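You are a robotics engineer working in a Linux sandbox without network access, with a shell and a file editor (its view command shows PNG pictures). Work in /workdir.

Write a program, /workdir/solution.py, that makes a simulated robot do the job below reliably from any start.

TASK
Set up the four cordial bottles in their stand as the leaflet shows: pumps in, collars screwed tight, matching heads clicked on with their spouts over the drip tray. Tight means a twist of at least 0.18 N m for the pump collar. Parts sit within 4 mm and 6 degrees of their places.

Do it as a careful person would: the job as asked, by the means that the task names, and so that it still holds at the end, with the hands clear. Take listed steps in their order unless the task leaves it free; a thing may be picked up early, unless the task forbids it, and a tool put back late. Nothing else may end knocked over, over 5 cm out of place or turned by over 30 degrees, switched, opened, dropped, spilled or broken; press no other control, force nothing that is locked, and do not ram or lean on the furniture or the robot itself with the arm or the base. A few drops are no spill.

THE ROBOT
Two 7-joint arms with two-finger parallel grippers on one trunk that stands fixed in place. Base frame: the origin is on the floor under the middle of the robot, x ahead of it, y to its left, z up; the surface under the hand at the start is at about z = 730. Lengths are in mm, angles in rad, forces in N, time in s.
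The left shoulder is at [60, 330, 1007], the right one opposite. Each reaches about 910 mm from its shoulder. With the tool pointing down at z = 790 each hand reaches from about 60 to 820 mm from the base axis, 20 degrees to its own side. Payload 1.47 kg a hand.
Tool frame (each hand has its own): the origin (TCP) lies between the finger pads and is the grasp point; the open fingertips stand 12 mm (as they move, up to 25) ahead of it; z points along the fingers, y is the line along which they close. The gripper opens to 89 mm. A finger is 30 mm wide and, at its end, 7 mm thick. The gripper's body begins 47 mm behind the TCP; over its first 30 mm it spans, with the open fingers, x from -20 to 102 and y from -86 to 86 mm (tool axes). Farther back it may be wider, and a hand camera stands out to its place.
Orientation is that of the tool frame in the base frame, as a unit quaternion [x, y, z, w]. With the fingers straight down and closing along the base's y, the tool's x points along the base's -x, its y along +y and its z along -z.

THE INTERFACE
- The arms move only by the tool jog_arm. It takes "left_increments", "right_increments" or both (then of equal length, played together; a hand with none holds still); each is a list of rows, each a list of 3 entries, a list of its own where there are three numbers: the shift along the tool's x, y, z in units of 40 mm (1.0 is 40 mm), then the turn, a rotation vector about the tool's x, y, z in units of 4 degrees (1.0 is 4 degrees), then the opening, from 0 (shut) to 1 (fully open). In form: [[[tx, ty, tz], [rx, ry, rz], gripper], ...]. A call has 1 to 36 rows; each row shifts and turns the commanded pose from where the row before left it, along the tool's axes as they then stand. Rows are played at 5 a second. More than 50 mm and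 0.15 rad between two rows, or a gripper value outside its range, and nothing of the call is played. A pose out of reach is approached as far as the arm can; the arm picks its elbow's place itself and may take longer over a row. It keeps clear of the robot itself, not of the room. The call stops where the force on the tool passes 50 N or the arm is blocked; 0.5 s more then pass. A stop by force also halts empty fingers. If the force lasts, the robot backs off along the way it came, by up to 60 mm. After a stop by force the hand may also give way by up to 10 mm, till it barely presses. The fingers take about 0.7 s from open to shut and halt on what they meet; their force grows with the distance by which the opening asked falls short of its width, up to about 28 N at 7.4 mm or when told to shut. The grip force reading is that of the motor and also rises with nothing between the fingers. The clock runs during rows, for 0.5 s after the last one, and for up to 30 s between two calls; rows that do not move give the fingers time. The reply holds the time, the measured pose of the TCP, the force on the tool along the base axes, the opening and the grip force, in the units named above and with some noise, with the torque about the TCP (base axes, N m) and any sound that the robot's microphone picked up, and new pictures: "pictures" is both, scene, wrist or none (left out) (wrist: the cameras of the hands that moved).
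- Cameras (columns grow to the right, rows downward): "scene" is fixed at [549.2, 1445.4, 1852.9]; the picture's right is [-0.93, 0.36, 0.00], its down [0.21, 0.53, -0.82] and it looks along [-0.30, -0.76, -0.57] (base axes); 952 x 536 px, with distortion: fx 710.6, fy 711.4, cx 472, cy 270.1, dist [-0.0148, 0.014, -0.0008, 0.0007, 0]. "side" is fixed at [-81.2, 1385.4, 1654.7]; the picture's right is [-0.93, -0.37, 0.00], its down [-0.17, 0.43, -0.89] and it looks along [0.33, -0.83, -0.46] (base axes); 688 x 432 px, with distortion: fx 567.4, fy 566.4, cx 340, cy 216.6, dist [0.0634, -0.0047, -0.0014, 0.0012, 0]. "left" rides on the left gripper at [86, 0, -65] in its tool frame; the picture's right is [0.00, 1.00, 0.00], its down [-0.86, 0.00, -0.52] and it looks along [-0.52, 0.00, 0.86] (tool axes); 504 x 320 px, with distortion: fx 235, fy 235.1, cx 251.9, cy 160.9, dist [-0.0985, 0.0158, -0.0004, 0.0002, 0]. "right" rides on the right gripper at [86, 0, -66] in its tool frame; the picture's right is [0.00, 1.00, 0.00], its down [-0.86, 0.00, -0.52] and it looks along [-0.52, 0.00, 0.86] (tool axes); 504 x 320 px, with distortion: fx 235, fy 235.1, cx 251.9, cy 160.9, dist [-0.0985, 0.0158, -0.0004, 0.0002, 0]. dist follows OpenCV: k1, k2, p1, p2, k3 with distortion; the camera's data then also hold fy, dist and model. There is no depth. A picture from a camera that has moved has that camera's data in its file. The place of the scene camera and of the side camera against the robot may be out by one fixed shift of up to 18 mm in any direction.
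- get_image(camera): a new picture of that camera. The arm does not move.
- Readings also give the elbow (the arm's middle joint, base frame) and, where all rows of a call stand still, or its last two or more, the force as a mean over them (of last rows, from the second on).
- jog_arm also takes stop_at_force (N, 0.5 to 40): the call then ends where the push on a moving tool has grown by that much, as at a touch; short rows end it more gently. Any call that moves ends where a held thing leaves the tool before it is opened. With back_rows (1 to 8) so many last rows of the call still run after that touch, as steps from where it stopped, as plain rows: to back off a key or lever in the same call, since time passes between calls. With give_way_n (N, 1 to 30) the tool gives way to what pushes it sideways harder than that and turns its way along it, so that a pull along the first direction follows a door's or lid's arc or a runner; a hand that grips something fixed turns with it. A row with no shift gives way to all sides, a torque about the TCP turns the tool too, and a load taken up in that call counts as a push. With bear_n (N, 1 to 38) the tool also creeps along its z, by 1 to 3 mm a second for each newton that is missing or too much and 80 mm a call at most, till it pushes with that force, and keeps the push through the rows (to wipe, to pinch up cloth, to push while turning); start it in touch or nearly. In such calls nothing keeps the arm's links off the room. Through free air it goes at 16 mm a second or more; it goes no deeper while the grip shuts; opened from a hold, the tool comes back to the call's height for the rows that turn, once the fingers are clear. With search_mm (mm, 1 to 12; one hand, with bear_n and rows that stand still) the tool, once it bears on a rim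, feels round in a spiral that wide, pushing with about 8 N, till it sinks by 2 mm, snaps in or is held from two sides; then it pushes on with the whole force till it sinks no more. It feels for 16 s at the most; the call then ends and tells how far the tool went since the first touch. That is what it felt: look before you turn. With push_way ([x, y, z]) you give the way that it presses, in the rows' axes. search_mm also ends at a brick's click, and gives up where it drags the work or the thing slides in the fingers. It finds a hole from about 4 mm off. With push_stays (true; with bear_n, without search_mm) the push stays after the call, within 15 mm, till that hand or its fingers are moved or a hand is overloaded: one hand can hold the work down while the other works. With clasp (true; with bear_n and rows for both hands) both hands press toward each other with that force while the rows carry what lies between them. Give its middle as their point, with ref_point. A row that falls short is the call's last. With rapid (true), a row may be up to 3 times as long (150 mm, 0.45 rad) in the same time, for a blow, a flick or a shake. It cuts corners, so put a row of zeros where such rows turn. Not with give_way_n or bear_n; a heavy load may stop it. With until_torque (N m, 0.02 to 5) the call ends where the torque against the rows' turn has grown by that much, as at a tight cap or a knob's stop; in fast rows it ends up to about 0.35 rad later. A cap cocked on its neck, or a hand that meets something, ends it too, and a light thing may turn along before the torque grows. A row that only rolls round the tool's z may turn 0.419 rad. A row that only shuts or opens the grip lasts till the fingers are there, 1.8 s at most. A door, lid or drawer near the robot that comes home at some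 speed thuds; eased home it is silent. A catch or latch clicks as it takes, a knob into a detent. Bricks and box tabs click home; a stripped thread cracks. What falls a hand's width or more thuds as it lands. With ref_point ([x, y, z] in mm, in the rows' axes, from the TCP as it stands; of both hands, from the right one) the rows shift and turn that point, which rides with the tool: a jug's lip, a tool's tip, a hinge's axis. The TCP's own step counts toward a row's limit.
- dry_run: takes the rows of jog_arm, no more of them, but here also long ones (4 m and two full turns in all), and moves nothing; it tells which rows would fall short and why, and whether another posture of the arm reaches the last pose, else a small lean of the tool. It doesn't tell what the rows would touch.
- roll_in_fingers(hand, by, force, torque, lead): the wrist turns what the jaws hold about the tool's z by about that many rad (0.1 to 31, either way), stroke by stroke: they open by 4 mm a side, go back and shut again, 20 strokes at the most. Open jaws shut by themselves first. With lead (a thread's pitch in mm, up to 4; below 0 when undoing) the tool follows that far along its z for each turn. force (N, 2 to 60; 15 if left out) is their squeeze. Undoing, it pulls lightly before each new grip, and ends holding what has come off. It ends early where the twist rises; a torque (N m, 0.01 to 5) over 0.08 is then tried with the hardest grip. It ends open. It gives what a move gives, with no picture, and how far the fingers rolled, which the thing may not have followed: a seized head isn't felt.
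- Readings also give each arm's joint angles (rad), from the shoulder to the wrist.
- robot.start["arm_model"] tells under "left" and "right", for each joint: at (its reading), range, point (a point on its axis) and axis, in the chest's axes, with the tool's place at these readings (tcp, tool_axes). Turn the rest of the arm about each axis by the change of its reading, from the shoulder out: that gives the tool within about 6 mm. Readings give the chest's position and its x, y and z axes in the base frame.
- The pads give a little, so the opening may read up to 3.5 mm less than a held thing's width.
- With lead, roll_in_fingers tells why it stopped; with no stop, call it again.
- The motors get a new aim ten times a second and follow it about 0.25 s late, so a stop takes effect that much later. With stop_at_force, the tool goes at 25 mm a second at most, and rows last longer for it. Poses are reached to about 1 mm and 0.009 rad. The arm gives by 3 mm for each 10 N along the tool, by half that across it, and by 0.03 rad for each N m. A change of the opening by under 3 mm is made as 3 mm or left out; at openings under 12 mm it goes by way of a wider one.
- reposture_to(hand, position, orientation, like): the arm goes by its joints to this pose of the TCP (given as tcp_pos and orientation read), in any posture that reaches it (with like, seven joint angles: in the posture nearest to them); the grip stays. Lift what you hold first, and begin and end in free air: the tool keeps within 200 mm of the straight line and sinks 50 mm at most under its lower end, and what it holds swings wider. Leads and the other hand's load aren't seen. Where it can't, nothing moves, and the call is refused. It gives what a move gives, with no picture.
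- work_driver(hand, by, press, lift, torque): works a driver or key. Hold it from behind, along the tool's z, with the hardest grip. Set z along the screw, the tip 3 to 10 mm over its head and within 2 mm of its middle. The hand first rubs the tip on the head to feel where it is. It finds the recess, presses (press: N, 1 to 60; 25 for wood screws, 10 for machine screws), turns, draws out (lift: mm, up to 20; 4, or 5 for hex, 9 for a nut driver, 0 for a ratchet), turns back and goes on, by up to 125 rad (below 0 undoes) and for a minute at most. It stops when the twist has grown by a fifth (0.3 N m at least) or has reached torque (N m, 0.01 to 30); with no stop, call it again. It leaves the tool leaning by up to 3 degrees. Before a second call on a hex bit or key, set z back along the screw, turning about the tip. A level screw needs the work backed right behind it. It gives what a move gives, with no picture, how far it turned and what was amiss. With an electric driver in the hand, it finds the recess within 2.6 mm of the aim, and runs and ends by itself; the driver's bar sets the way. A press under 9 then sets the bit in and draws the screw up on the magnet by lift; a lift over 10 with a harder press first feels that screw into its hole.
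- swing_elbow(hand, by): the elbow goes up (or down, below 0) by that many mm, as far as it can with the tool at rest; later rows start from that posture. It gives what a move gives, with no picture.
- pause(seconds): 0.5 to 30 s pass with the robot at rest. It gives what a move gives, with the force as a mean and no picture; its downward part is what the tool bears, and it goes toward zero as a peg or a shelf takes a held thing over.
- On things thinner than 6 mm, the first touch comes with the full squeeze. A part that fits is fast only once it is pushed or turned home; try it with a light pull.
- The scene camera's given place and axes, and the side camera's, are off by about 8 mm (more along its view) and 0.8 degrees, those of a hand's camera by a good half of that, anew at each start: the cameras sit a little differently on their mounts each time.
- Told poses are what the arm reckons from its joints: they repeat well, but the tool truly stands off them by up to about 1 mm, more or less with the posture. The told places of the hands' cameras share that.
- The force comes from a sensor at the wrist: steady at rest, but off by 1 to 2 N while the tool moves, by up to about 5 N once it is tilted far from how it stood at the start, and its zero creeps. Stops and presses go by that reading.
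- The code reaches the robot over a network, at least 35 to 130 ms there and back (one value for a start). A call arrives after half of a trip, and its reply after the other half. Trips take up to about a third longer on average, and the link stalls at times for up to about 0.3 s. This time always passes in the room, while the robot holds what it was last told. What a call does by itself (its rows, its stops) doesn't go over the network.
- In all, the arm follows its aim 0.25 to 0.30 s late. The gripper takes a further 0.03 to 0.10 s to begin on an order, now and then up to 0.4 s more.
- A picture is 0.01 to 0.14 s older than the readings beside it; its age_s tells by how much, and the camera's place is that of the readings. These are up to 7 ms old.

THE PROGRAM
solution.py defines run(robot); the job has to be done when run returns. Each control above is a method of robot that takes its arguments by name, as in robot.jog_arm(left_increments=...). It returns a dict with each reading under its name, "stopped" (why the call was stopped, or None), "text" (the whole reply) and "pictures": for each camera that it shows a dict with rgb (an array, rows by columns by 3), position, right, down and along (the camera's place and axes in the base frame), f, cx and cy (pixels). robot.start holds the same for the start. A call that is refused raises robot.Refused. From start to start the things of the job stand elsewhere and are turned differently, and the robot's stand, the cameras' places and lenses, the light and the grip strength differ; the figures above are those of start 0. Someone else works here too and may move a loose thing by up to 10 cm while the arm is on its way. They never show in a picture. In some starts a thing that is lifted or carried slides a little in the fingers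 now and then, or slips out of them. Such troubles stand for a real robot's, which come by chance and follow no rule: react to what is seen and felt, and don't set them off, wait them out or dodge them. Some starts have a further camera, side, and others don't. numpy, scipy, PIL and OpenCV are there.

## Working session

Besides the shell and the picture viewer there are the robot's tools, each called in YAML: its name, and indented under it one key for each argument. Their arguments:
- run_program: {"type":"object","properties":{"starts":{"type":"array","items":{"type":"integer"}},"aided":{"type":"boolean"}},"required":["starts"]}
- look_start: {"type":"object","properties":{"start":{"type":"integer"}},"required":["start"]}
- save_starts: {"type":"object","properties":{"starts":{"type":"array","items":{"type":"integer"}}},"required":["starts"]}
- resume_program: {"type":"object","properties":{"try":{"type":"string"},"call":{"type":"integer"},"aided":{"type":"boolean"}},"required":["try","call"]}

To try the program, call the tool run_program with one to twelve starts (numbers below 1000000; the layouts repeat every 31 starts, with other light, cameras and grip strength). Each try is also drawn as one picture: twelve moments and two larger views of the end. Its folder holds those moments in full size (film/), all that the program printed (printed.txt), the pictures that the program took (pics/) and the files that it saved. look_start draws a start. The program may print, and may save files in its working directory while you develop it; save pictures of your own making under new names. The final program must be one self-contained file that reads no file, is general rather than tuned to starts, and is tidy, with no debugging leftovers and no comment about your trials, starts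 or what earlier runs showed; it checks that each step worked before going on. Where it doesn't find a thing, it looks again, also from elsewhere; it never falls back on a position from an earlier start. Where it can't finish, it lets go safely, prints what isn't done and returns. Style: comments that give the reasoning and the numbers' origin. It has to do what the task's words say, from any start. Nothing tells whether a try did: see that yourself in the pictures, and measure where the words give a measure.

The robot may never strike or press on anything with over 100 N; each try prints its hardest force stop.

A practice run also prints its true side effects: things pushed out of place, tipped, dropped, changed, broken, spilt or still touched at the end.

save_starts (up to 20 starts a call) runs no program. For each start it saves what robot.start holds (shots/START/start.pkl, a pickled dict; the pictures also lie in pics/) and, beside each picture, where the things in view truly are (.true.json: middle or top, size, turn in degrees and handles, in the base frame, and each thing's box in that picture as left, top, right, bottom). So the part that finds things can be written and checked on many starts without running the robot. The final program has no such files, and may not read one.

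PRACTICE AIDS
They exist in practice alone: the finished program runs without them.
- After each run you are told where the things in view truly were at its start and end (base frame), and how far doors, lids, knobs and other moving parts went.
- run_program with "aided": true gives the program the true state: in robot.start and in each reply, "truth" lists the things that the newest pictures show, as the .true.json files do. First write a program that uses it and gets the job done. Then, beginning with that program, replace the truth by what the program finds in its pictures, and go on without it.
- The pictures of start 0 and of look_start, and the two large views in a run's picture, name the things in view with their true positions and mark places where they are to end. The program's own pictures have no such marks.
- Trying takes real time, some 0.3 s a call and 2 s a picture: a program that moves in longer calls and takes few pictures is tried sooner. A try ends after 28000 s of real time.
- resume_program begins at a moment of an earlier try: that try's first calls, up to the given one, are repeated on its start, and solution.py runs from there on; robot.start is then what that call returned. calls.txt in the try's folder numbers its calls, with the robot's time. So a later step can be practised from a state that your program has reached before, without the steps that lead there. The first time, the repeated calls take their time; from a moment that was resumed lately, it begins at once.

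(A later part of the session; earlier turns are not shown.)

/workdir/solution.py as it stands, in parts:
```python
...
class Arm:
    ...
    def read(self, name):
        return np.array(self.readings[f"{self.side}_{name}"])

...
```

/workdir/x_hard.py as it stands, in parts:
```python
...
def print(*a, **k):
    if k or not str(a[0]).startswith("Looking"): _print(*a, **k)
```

```bash
cd /workdir && cat src/p5_job.py
```

```text
# ---------------------------------------------------------------- the job

HEIGHT = {BOTTLE: 0, PUMP: 20, COLLAR: 128, HEAD: 171.5}    # of each foot, over the bottle's
ENTERED = {BOTTLE: 20, PUMP: 20, COLLAR: 6, HEAD: 8}        # caught on a rim, a part stands higher than that
TURNS, PITCH, THREAD = 4 * np.pi, 3, 6      # a collar's travel: two turns of 3 mm
TIGHT = 0.25        # N m: the 0.18 asked for, with a margin of twice the sensor's noise
SQUARE = 4          # degrees: the 6 allowed, less what the pictures may be off by
ROUNDS = 12         # so many in a row may get no further before the job is given up


class Job(Hands):
    def __init__(self, robot):
        super().__init__(robot)
        self.pockets = {}                                   # colour: x along the stand
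        self.orders = [list(COLOURS) for _ in range(4)]     # the colours, as they are taken in each step
        self.home = {}                                      # where the stand and the rack stood at first
        self.stacks = {colour: [] for colour in COLOURS}    # the parts fitted so far
        self.turned = collections.Counter()                 # rad, for each colour's collar
        self.tight, self.clicked = set(), set()             # colours

    def read_labels(self, views):
        """Each pocket has its cordial's colour on a label above the tray. Where the labels
        show too poorly to say otherwise, the leaflet's order holds."""
        votes = 0.1 * np.eye(4)
        for view, (number, x) in itertools.product(views, enumerate(POCKET_X)):
            points = apply(self.stand.pose, np.array(
                [(x + along, -12, z) for along in range(-24, 25, 6) for z in range(32, 49, 4)]))
            if apply(inv(self.stand.pose), view.eye[None])[0, 1] < -100:
                pixels = view.project(points)[None]
                seen = sample(view.clear, pixels) * ~self.hidden(view.eye, points, self.known(self.stand))
                votes[number] += [np.mean(seen * sample(view.mask(colour), pixels)) for colour in COLOURS]
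        log("labels", votes.round(2).tolist())  #DEV
        order = max(itertools.permutations(range(4)), key=lambda order: votes[range(4), order].sum())
        self.pockets = {COLOURS[colour]: x for colour, x in zip(order, POCKET_X)}

    def seat(self, shape, colour):
        """Where a part belongs: on the axis of the two below it, and square with the stand."""
        pose = self.stand.pose @ shift(self.pockets[colour], POCKET_Y, POCKET_FLOOR)
        below = [part for part in self.stacks[colour] if HEIGHT[part.shape] < HEIGHT[shape]][-2:]
        if below:
            pose[:3, 3] = np.mean([part.pose[:3, 3] - HEIGHT[part.shape] * UP for part in below], 0)
        return raised(pose, HEIGHT[shape] + THREAD * (shape is COLLAR and colour not in self.tight))

    def next_parts(self, colour):
        """The parts that could go into this pocket next."""
        parts = ([self.bottles[colour]], self.pumps, self.collars, [self.heads[colour]], [])
        return [part for part in parts[len(self.stacks[colour])] if part.base is not self.stand]

    def sight(self, colour, views):
        """Correct the poses of the stand and of what is in this pocket from close views. The
        parts start from the middles of their pockets each time, so that no errors add up."""
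        for pocket, stack in self.stacks.items():
            for part in stack:
                part.pose = shift(*(self.seat(BOTTLE, pocket) - part.pose)[:2, 3]) @ part.pose
        self.review(self.stand, views)
        for part in self.stacks[colour][-2:]:
            self.refit(part, views)

    def adopt(self, part, colour, views, close=True):
        """Count a part as fitted if the views show it in its seat."""
        seat, top, others = self.seat(part.shape, colour), (0, 0, part.shape.high[2], 1), self.known(part)
        guesses = [fitted(part.at(pose), views, shift(*(pose @ top)[:3]), (2, 2, 0.3, 0.01, 0.01, 0.05), others)
                   for pose in (seat, part.pose, *spun(part.at(seat), views)) if pose is not None]
        seen = max(guesses, key=lambda guess: matched(guess, views, others) + 0.04 * (guess is guesses[0]))
        dev_fit("confirm", part.at(seat), seen, agreement(seen, views, others), views, others)  #DEV
        if agreement(seen, views, others) < (THERE if close else SEEN) or norm((seen.pose - seat) @ top) > 6:
            return False
        part.pose = shift(*(seen.pose @ top)[:2], seat[2, 3]) @ turn("z", yaw_of(seen.pose))
        part.base = self.stand
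        self.stacks[colour].append(part)
        return True

    def check_places(self, things, views):
        """Also look into the stand: a part may have fallen out of its seat, or into it."""
        super().check_places(things, views)
        for colour in self.pockets:
            for part in self.stacks[colour][-1:]:
                fast = colour in {COLLAR: self.tight, HEAD: self.clicked}.get(part.shape, ())
                if not self.refit(part, views) and not fast:
                    part.pose = part.base = None
                    self.stacks[colour].pop()
            for part in self.next_parts(colour):
                near = part.pose is None or norm((part.pose - self.seat(part.shape, colour))[:3, 3]) < 25
                if near and not self.holder(part) and self.adopt(part, colour, views, close=False):
                    break

    def draw_stand_near(self):
        """Screwing needs an upright hand, which reaches 685 from its shoulder at the collars' height.
        A stand too far off is drawn nearer, but ends within 50 mm and 30 degrees of its first place."""
        shoulders = np.array([arm.pivots[0, :2] for arm in self.arms])
        pockets = np.array([(x, POCKET_Y, 0) for x in POCKET_X])

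        def beyond(pose):
            return norm(apply(pose, pockets)[:, None, :2] - shoulders).min(1).max() - 685

        def free(pose):
            way = np.linspace(apply(self.stand.pose, STAND.skin), apply(pose, STAND.skin), 4)[1:]
            return (self.gaps(way, self.known(self.stand, *self.riders(self.stand))) > (0, 4, 8)).all()

        if beyond(self.stand.pose) > 0:
            options = [(10 * max(beyond(pose) + 8, 0) + far + abs(spin), pose)
                       for far in (20, 30, 40) for spin in range(-20, 21, 10) for way in ring(far, 0)
                       if free(pose := self.home[self.stand] @ shift(*way) @ turn("z", spin))]
            if options:
                self.slide(self.stand, min(options, key=lambda option: option[0])[1])

    def clear_way(self, wanted, seat):
        """For a part that no hand can get at: move a loose part that is in the way, or else the rack
        or the part itself. One of its own kind is left, as that will go to its own seat meanwhile."""
        for part in self.known(self.stand, self.rack, self.leaflet):
            near = norm(part.middle - wanted.middle) < part.radius + wanted.radius + 40
            if near and not part.base and part.shape is not wanted.shape:
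                pose, part.pose = part.pose, None
                stance = self.plan(wanted, wanted.pose, seat)
                part.pose = pose
                if stance.arm and self.plan(part, pose).arm:
                    self.move_aside(part, stance.arm.hand().at(stance.tool))
                    return
        behind_rack = apply(inv(mat_of(self.rack.pose)), wanted.middle[None])[0, 1] > 15
        if not (behind_rack and self.draw_rack_near(wanted)):
            self.rake(wanted)
            if not self.draw_rack_near(wanted):
                raise Mishap(f"no hand can get at the {wanted.name}")

    def move_aside(self, part, *keep_free):
        self.pick(part, None)
        self.set_down(self.holder(part), None, keep_free)

    def draw_rack_near(self, wanted):
        """A hand has to lean over the rack to get at a part behind it, which it can't far off.
        The rack's mat is then drawn 38 mm nearer. It ends near the table's edge, so parts
        on the table there are moved first. Tells whether the rack was drawn."""
        home = mat_of(self.home[self.rack])
        goal = shift(*(raised(home, -38, home[:3, 1]) - self.rack.pose)[:2, 3]) @ self.rack.pose
        if norm((goal - self.rack.pose)[:2, 3]) < 10 or (abs(inv(home) @ wanted.pose)[:2, 3] > (200, 80)).any():
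            return False
        for part in self.known(self.stand, self.rack, self.leaflet):
            local = apply(inv(home) @ part.pose, part.shape.skin)
            if part.lowest < MAT - 3 and ((abs(local[:, 0]) < 145) & (local[:, 1] < -230) & (local[:, 2] < 6)).any():
                self.move_aside(part)
        self.slide(self.rack, goal)
        return norm((goal - self.rack.pose)[:2, 3]) < 10

    def install(self, part, colour):
        """Fetch a part, set it into its seat, and see that it stays there."""
        stance = self.fetch(part, self.seat(part.shape, colour))
        arm, stack, depth = stance.arm, self.stacks[colour], DEPTH[part.shape]
        spin = inv(self.seat(part.shape, colour)) @ stance.tool @ arm.hold
        self.clicked.discard(colour)
        self.turned[colour] = 0

        def tool(height):
            return raised(self.seat(part.shape, colour) @ spin @ inv(arm.hold), height)

        def entered():
            return arm.pose[2, 3] < tool(ENTERED[part.shape])[2, 3]

        self.park(self.other_arm(arm))
        mouth = self.seat(part.shape, colour)[:3, 3] + (depth - 20 * (len(stack) > 1)) * UP
        for attempt in range(3):
            # The part hides its seat at the last, so the first look is from the side.
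            views = [self.look_at(arm, mouth, stance.tool, [self.stand] + stack, attempt > 0)]
            self.sight(colour, views)
            self.travel(arm, tool(depth + 25))
            for _ in range(3):
                arm.jog(tool(depth + 14), stop_at_force=TOUCH)
                views.append(self.view(arm))
                self.sight(colour, views)
                if norm((arm.pose - tool(depth + 14))[:3, 3]) < 3:
                    break
            else:
                continue        # it has not come to rest over its seat
            arm.jog(tool(depth + 4), stop_at_force=TOUCH)
            weight = arm.read("force")
            arm.jog(tool(-6), stop_at_force=TOUCH)
            log("  down: left %.1f" % (arm.pose - tool(0))[2, 3], "lateral", (arm.pose - tool(0))[:2, 3].round(1))  #DEV
            if part.shape is HEAD:
                if self.click(arm, tool(0), weight, entered()):
                    self.clicked.add(colour)
                    break
                self.view(arm)      # the head may have slid up in the fingers
            elif not entered():
                arm.jog(tool(-6), stop_at_force=TOUCH)      # it may only have rubbed
                if attempt and not entered():
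                    arm.jog(arm.pose, bear_n=8, search_mm=5, push_way=(-arm.pose[2, :3]).tolist())
            # Seats are met within 3 mm of their height. A part that meets none is looked at once more.
            unseated = part.shape is not HEAD and arm.pose[2, 3] < tool(-4)[2, 3]
            if entered() and (attempt or not unseated):
                break
            arm.jog(raised(arm.pose, (tool(depth + 25) - arm.pose)[2, 3]))
        else:
            self.set_down(arm, self.seat(part.shape, colour))       # for a fresh hold
            raise Mishap(f"the {part.name} does not go into its seat")
        self.ease_off(arm, weight)
        self.let_go(arm)
        if not self.adopt(part, colour, [self.view(arm)]):
            raise Mishap(f"the {part.name} did not stay in its seat")

    def click(self, arm, seated, weight, on_stem):
        """Press a head down its stem till it snaps, which takes up to some 35 N; the first
        4 mm go with under half of that. The arm bends aside by 0.1 mm for each N, so each
        step also steers it back over the stem."""
        first = arm.pose[2, 3]
        for _ in range(40):
            reply = arm.jog(shift(*0.6 * (seated - arm.pose)[:2, 3], -1.5) @ arm.pose)
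            snapped = "snap" in reply["text"] or "click" in reply["text"]
            push, height = norm(arm.read("force") - weight), arm.pose[2, 3]
            on_stem |= height < first - 1.5
            if snapped or reply["stopped"] or push > (43 if on_stem else 19) or height < seated[2, 3] - 5:
                break
        self.ease_off(arm, weight)
        return snapped

    @staticmethod
    def ease_off(arm, weight):
        """Take the push off before letting go, or the hand would spring down."""
        pressed = arm.pose
        for _ in range(5):
            push = (arm.read("force") - weight)[2]
            if push < 4:
                break
            arm.jog(shift(*(pressed - arm.pose)[:2, 3], min(push / 2.5, 5)) @ arm.pose)

    def stand_over(self, colour, grasps):
        """Bring an open hand 14 mm short of its hold on the top part in a pocket, looking
        twice on the way. Gives the arm and the tool's pose for that hold."""
        part = self.stacks[colour][-1]
        stances = [self.stance(arm, grasp, part, part.pose, 38) for arm in self.arms for grasp in grasps]
        stance = cheapest(s._replace(cost=s.cost + s.grasp.cost + norm((s.tool - s.arm.pose)[:3, 3]) / 50)
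                          for s in stances if s.arm)
        if not stance.arm:
            raise Mishap(f"no hand can stand over the {colour} bottle")
        arm, on_part, views = stance.arm, inv(part.pose) @ stance.tool, []
        self.park(self.other_arm(arm))
        arm.grasp = stance.grasp
        arm.grip(stance.grasp.width + GAPE)
        self.travel(arm, raised(stance.tool, 38))
        for height in (26, 14):
            views.append(self.view(arm))
            self.sight(colour, views)
            if arm.jog(raised(part.pose @ on_part, height), stop_at_force=TOUCH)["stopped"]:
                raise Mishap(f"the fingers met something over the {colour} bottle")
        return arm, part.pose @ on_part

    def tighten(self, colour):
        """The collar runs free for two turns and then comes tight within 0.1 rad. At 0.35 N m or
        so the whole stand would turn, so the last of the way is gone slowly and with a push
        that holds the stand down. A collar that binds early is cocked, and is turned back."""
        collar = self.stacks[colour][2]
        arm, tool = self.stand_over(colour, grasps(COLLAR)[:1])
        sunk = THREAD * min(self.turned[colour] / TURNS, 1)
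        if arm.jog(raised(tool, -sunk), stop_at_force=TOUCH)["stopped"]:
            raise Mishap("the fingers met something on their way to a collar")

        def twist(by, pace, torque):
            start = arm.pose
            stopped = arm.jog(start @ from_step([0, 0, PITCH * by / (2 * np.pi), 0, 0, by]), pace,
                              until_torque=torque)["stopped"]
            self.turned[colour] += to_step(inv(start) @ arm.pose)[5]
            return "torque" in (stopped or "")

        if (free := TURNS - 0.8 - self.turned[colour]) > 1:
            self.turned[colour] += arm.call("roll_in_fingers", hand=arm.side, by=free, force=20,
                                            torque=0.07, lead=PITCH)["fingers rolled"]
        for _ in range(8):
            joints = arm.read("joint angles")
            joints[6] = 0       # the wrist turns back to its middle
            arm.jog(arm.pose @ turn("z", yaw_of(inv(arm.pose) @ arm.forward(joints[None])[0][0])))
            arm.grip(0)
            if twist(1.4, 0.04, 0.08):
                if self.turned[colour] < TURNS - 3:
                    arm.call("roll_in_fingers", hand=arm.side, by=-1 - self.turned.pop(colour), force=28, lead=-PITCH)
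                    break
                weight = arm.read("force")
                arm.jog(raised(arm.pose, -3))
                if twist(0.25, 0.01, TIGHT):
                    collar.pose = raised(collar.pose, -THREAD)
                    self.tight.add(colour)
                self.ease_off(arm, weight)
                break
            arm.grip(arm.grasp.width + GAPE)
        self.let_go(arm)
        if colour not in self.tight:
            raise Mishap(f"the {colour} bottle's collar did not come tight")
        self.sight(colour, [self.view(arm)])

    def press_home(self, colour):
        """For a head that slides in the grip before it clicks: press it with the shut fingertips."""
        arm, tool = self.stand_over(colour, grasps(HEAD)[:2])
        seated = shift(*self.seat(HEAD, colour)[:3, 3] - tool[:3, 3]) @ raised(tool, HEAD.high[2] + tip_of(0))
        arm.jog(raised(seated, 18))
        arm.grip(0)
        weight = arm.read("force")
        arm.jog(seated, stop_at_force=TOUCH)
        # A head that stays down on its stem under the full push has clicked unheard.
        if self.click(arm, seated, weight, True) or arm.pose[2, 3] < seated[2, 3] + 4:
            self.clicked.add(colour)
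        arm.jog(raised(seated, 40))
        if colour not in self.clicked:
            raise Mishap(f"the {colour} head does not click")

    def askew(self, colour):
        """By how many degrees a head's spout is off being square to the tray."""
        return wrap(yaw_of(self.heads[colour].pose) - yaw_of(self.stand.pose))

    def aim_spout(self, colour):
        head = self.heads[colour]
        arm, tool = self.stand_over(colour, grasps(HEAD)[:12])
        if arm.jog(tool, stop_at_force=TOUCH)["stopped"]:
            raise Mishap(f"the fingers met something on their way to the {head.name}")
        arm.grip(0)
        arm.jog(head.pose @ turn("z", -self.askew(colour)) @ inv(head.pose) @ arm.pose, 0.04, until_torque=0.12)
        head.pose = head.pose @ turn("z", yaw_of(arm.pose @ inv(tool)))
        self.let_go(arm)
        self.sight(colour, [self.view(arm)])
        if abs(self.askew(colour)) > SQUARE:
            raise Mishap(f"the {head.name}'s spout does not stay square to the tray")

    def put(self, colour):
        """Fit the next part; of parts that are all alike, the one in hand or the easiest."""
        parts = self.next_parts(colour)
        loose = [part for part in parts if self.holder(part)] or [part for part in parts if part.pose is not None]
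        if not loose:
            raise Mishap(f"no {parts[0].name} is to be seen")
        best, cost = loose[0], np.inf
        for arm in self.arms:
            if arm.load not in (None, best):
                self.set_down(arm, None)
        if not self.holder(best):
            for part in loose:
                plan = self.plan(part, part.pose, self.seat(part.shape, colour), limit=cost)
                if plan.arm:
                    best, cost = part, plan.cost
            if cost == np.inf:
                return self.clear_way(best, self.seat(best.shape, colour))
            if len(best.failed) > 2:
                self.rake(best)
        return self.install(best, colour)

    def steps_left(self):
        """What is still to do, in the leaflet's order: the way to do it, the colour, and what is amiss."""
        for level, kind in enumerate(("bottle", "pump", "collar", "head")):
            for colour in self.orders[level]:
                fitted_in = len(self.stacks[colour]) > level
                if not fitted_in:
                    yield self.put, colour, f"the {kind} is not in place"
                if kind == "collar" and colour not in self.tight:
                    yield self.tighten, colour, "the collar is not tight"
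                if kind == "head" and colour not in self.clicked:
                    yield self.press_home, colour, "the head is not clicked on"
                if kind == "head" and fitted_in and abs(self.askew(colour)) > SQUARE:
                    yield self.aim_spout, colour, "the spout is askew"

    def look_round(self):
        for arm in self.arms:
            if not arm.load and arm.opening == 0 and arm.width > EMPTY:     # stopped with a hand on the work
                self.let_go(arm)
        views = self.survey()
        if self.stand.pose is None or self.rack.pose is None:
            raise Mishap("the stand or the pump rack is not to be seen")
        self.home.setdefault(self.stand, self.stand.pose)
        if self.rack not in self.home or norm((self.rack.pose - self.home[self.rack])[:2, 3]) > 48:
            self.home[self.rack] = self.rack.pose       # further off than it is ever drawn, someone has moved it
        if not self.pockets:
            self.read_labels(views)
            # The far pockets come first, while the way is open and there is most choice.
            # The bottles come from the left, the other parts from the right.
            for order, arm in zip(self.orders, self.arms + 2 * self.arms[1:]):
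                order.sort(key=lambda colour: -norm(self.seat(BOTTLE, colour)[:3, 3] - arm.pivots[0]))
        if any(self.steps_left()) and not any(arm.load for arm in self.arms):
            self.draw_stand_near()

    def work(self):
        """Each round begins with a look at everything. The job is done when that shows
        nothing left to do; the hands are then high up and clear."""
        lefts = []
        while len(lefts) <= ROUNDS or min(lefts[-ROUNDS:]) < min(lefts[:-ROUNDS]):
            colour = None
            try:
                self.look_round()
                if not any(self.steps_left()):
                    return
                while any(self.steps_left()):
                    step, colour, _ = next(self.steps_left())
                    step(colour)
            except Mishap as mishap:
                print(f"Looking round again: {mishap}.")
                log("MISHAP", mishap)  #DEV
                if not any(arm.load for arm in self.arms):
                    for order in self.orders:       # the other colours go first, and may clear the way
                        order.sort(key=lambda other: other == colour)
            lefts.append(len(list(self.steps_left())))

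    def leave(self):
        """Set down what is still held, take the hands clear and tell what is not done."""
        for arm in 3 * self.arms:       # a second or third go may get past a mishap
            try:
                if arm.load:
                    self.set_down(arm, None)
                self.park(arm)
            except Mishap as mishap:
                print(f"While leaving: {mishap}.")
        for _, colour, fault in self.steps_left():
            print(f"Not done at the {colour} bottle: {fault}.")


def run(robot):
    job = Job(robot)
    try:
        job.work()
    finally:
        job.leave()
```

```bash
cd /workdir && awk 'length>120' solution.py | head; grep -n "DEV\|log(\|dev_\|truth\|open(" solution.py | head; python3 - <<'E'
import ast,re,collections
s=open('solution.py').read()
t=ast.parse(s)
names=collections.Counter(re.findall(r'[A-Za-z_]\w*',s))
for n in ast.walk(t):
    if isinstance(n,(ast.FunctionDef,ast.ClassDef)) and names[n.name]<2: print('unused',n.name)
    if isinstance(n,ast.Assign):
        for x in ast.walk(n.targets[0]):
            if isinstance(x,ast.Name) and names[x.id]<2: print('unused var',x.id)
            if isinstance(x,ast.Attribute) and names[x.attr]<2: print('unused attr',x.attr)
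for f in ast.walk(t):
    if isinstance(f,ast.FunctionDef):
        st={x.id for x in ast.walk(f) if isinstance(x,ast.Name) and isinstance(x.ctx,ast.Store)}
        ld={x.id for x in ast.walk(f) if isinstance(x,ast.Name) and isinstance(x.ctx,ast.Load)}
        u=st-ld-{'_'}
        if u: print(f.name,u)
E
python3 -m pyflakes solution.py 2>&1 | head; cat t56.py | head -40; cat x_hard.py
```

```text
347:        return 1.6 * ramp(np.log(value), -0.3, -3.0) * ramp(value * saturation, 0.2, 0.07)
349:        return ramp(np.log(rgb.min(2)), -1.3, -0.1) * ramp(saturation, 0.5, 0.2)
533:            light = np.log(sample(view.rgb, pixels).clip(0).sum(2) + 0.05)
python3.13: No module named pyflakes
import sys;A=sys.argv[1:];sys.argv=sys.argv[:1]
exec(open('/workdir/kin.py').read().split("if __name__=='__main__':\n  for")[0])
for n in map(int,A):
    OUT=[];J,R=setup(n);W=[];f=R.jog_arm
    def jog(f=f,**k):
        r=f(**k);a=J.arms['right_increments' in k];j=r[a.side+'_joint angles']
        if 'stop_at_force' in k and abs(j[5])<0.25: W.append('%s(%.2f,%.2f)'%(a.load.name.split()[-1][0] if a.load else '-',j[5],j[1]))
        return r
    R.jog_arm=jog
    try: J.work()
    except Mishap as e: OUT.append('CRASH %s'%e)
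    print_(n,R.n,[o for o in OUT if ":" not in o or int(o.split(":")[1][1:])>14][:12],W[:4],flush=True)

# practice only: after the bottles, parts are let fall by the stand or the rack again and again, and fetched back
_rng = np.random.default_rng()
_KINDS = [PUMP, COLLAR, HEAD, PUMP, COLLAR, HEAD, PUMP]
_work = Job.work
def _drop(J, part):
    arm = J.holder(part)
    for _ in range(60):
        if _rng.random() < (0.35 if part.shape is PUMP else 0.2): xy = (mat_of(J.rack.pose) @ (_rng.uniform(-170, 110), _rng.uniform(-70, 0), 0, 1))[:2]
        else: xy = (J.stand.pose @ (_rng.uniform(-170, 170), _rng.uniform(-70, 90), 0, 1))[:2]
        for z in np.arange(TABLE + 70, TABLE + 230, 20):
            tool = shift(*(xy - part.middle[:2]), z - part.lowest) @ arm.pose
            j, ok = arm.solve([tool])
            if ok[0] and J.room(arm, j)[0] > 22:
                J.park(J.other_arm(arm)); J.travel(arm, tool); log("DROP", part.name, ps(part.pose))
                arm.load = part.pose = None; arm.grip(arm.width + 12); arm.jog(raised(arm.pose, 30)); return
    raise Mishap("no place to drop")
def _where(J, part):
    if part.pose is None: return "unseen"
    return "S%s R%s z%.0f t%.0f" % (*(apply(inv(p), part.middle[None])[0, :2].round().astype(int) for p in (J.stand.pose, mat_of(J.rack.pose))), part.lowest - TABLE, tilt_of(part.pose))
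def _dwork(J):
    steps = J.steps_left
    J.steps_left = lambda: (s for s in steps() if "bottle" in s[2])
    lr = J.look_round; J.look_round = lambda: any(J.steps_left()) and lr()
    _work(J); J.look_round = lr
    J.install = lambda p, c: J.fetch(p, J.seat(p.shape, c))
    lost, res = [], []
    for shape in _KINDS:
        try:
            pool = [t for t in J.known(*lost) if t.shape is shape and t.base is not J.stand and t.colour != "yellow"]
            J.next_parts = lambda c: pool
            for _ in range(3):
                try:
                    J.put("green"); part = next(p for p in pool if J.holder(p)); _drop(J, part); break
                except (Mishap, StopIteration) as m:
                    log("MISHAP setup", m); J.look_round()
            else: continue
            pool, notes, first = [part], [], None
            for rnd in range(7):
                try:
                    J.look_round(); log("LIES", part.name, _where(J, part), terr(part) if part.pose is not None else ""); first = first or _where(J, part)
                    for _ in range(3):
                        if not J.holder(part) and part.base is not J.stand or J.holder(part) and J.holder(part).grasp.by_foot: J.put("green")
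                    if J.holder(part) or part.base is J.stand: break
                except Mishap as m:
                    log("MISHAP", m); notes.append(str(m).split()[-2][:4] + str(m).split()[2][:4])
                    if notes[-3:] == 3 * ["thecan"] or len(notes) > 2 and all(n.startswith("be") for n in notes[-3:]): break
            ok = bool(J.holder(part)) or part.base is J.stand
            log("RESULT", "ok" if ok else "FAIL", part.name, first, notes); res.append("ok" if ok else "FAIL")
            if not ok: lost.append(part); J.things = [t if t is not part or part.pose is not None else J.leaflet for t in J.things]
            elif J.holder(part): J.set_down(J.holder(part), None)
        except Mishap as m: log("MISHAP harness", m)
    _print(res)
Job.work = _dwork
_print = print
def print(*a, **k):
    if k or not str(a[0]).startswith("Looking"): _print(*a, **k)
```

```bash
cd /workdir && cat kin.py | head -120; df -h /workdir | tail -1; du -sh runs
```

```text
# kinematic dry run of the planner on true layouts: kin.py starts...
exec(open('/workdir/ld.py').read().split('if __name__')[0])
import types
from lay import truth
VERB='-v' in sys.argv
def log(*a):
    if VERB or a[0]=='MISHAP': OUT.append(' '.join(map(str,a)))
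class Fake:
    class Refused(Exception): pass
    def __init__(s,n): s.start=pickle.load(open(f'shots/{n%31}/start.pkl','rb'));s.n=0;s.w=0
    def st(s,a,pose,j=None):
        if j is None:
            J_,ok=a.solve([pose],0);j=J_[0]
            if not ok[0]: OUT.append('JOG out of reach '+ps(pose@DOWN))
        s.n+=1
        return {a.side+'_tcp_pos':pose[:3,3],a.side+'_orientation':Rotation.from_matrix(pose[:3,:3]).as_quat(),a.side+'_joint angles':j,'stopped':None,'text':'snap'}
    def reposture_to(s,hand,position,orientation,like):
        p=shift(*position);p[:3,:3]=Rotation.from_quat(orientation).as_matrix();return s.st(s.J.arms[hand=='right'],p,np.array(like))
    def jog_arm(s,**k):
        a=s.J.arms['right_increments' in k];p=a.pose
        for t,r,g in k[a.side+'_increments']: p=p@from_step(np.r_[40*np.array(t),np.radians(4*np.array(r))])
        if a.load and k.get('stop_at_force')==TOUCH/2: p=raised(p,3)
        elif a.load and k.get('stop_at_force')==TOUCH:
            lo=TABLE+POCKET_FLOOR+HEIGHT[a.load.shape]+6*(a.load.shape is COLLAR);p=raised(p,max(0,lo-(p@a.hold)[2,3]))
        R=s.st(a,p);R[a.side+'_gripper_width']=g*89 if g else (a.grasp.width if a.load else s.w);R['stopped']='torque' if 'until_torque' in k else None;return R
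    def roll_in_fingers(s,hand,**k):
        a=s.J.arms[hand=='right'];return dict(s.st(a,raised(a.pose,-6)),stopped='torque asked for',**{'fingers rolled':11.8})
def setup(n):
    R=Fake(n);J=Job(R);R.J=J
    for a in J.arms: a.mount=NOM
    T=true_things(truth(n));K=pickle.load(open(f'v/known{n}.pkl','rb')) if os.path.exists(f'v/known{n}.pkl') else None
    for i,t in enumerate(J.things):
        if K: t.pose=K[i]
        else:
            c=[x for x in T if x.shape is t.shape and x.colour==t.colour]
            if c: t.pose=c[0].pose;T.remove(c[0])
        if t.shape is PUMP: t.base=J.rack
        if t.shape is COLLAR and t.pose[2,2]<-.9: t.pose=t.pose@shift(z=19)@turn('y',180)
    def survey():
        J.park(J.arms[1])
        for a in J.arms:
            for l in LOOKOUTS[a.side]: J.travel(a,tool_at(*l))
        return []
    J.survey=survey;J.review=lambda *a:0;J.view=lambda *a:None;J.refit=lambda *a,**k:True
    tk=J.take
    def take(part,st,rev):
        R.w=st.grasp.width;OUT.append('%s%s:%s%.0f'%(part.colour[0] if part.shape in(BOTTLE,HEAD) else '',part.name.split()[-1][0].upper(),st.arm.side[0],st.cost)+(' '+ps(st.tool@DOWN) if VERB else ''));return tk(part,st,lambda *a:0)
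    J.take=take
    for nm in ('set_down','hand_over','slide'):
        def w(*a,f=getattr(J,nm),nm=nm,**k): OUT.append(nm);return f(*a,**k)
        setattr(J,nm,w)
    return J,R
fitted=lambda t,*a,**k:t
agreement=matched=lambda *a:1
spun=lambda *a:[]
print_=print
def print(*a): pass
if __name__=='__main__':
  for n in [int(a) for a in sys.argv[1:] if a!='-v']:
    OUT=[];t0=time.time();J,R=setup(n)
    try: J.work()
    except Mishap as e: OUT.append('CRASH %s'%e)
    print_(n,'%.0fs'%(time.time()-t0),R.n,('\n' if VERB else ' ').join(OUT),flush=True)
/dev/vda        252G  7.4G   74G  10% /
5.7G	runs
```

```bash
cd /workdir && (timeout 540 python3 t56.py 0 6 7 9 22 > v/k1.txt 2>&1 &) ; timeout 540 python3 t56.py 18 21 26 29 3 > v/k2.txt 2>&1; sleep 5; cat v/k1.txt v/k2.txt; cmp solution.py solution_057.py && echo same
```

```text
0 392 ['C:r20', 'C:r20'] []
6 430 ['C:r20', 'C:r21', 'slide', 'C:r15'] []
7 392 ['P:l15', 'P:l15', 'C:l16', 'C:l19', 'gH:r23'] []
9 400 ['rB:l16', 'C:l15', 'gH:r24'] []
22 425 ['P:l15', 'C:r15', 'C:r20', 'gH:r66', 'hand_over'] []
18 401 [] []
21 421 ['slide', 'P:r15', 'P:r15', 'C:r16', 'rH:r17'] []
26 415 ['C:l15', 'C:r16', 'rH:r66', 'hand_over'] []
29 461 ['slide', 'P:l15', 'P:r15', 'C:r19', 'C:r22', 'set_down', 'slide'] []
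3 465 ['P:r15', 'slide', 'C:r18', 'tH:r35', 'set_down', 'gH:r66', 'hand_over'] []
same
```

```bash
cd /workdir && cmp solution.py solution_057.py && echo same && ls runs | tail -5
```

```text
same
052_start312
053_start313
054_start312
055_start313
056_start313
```

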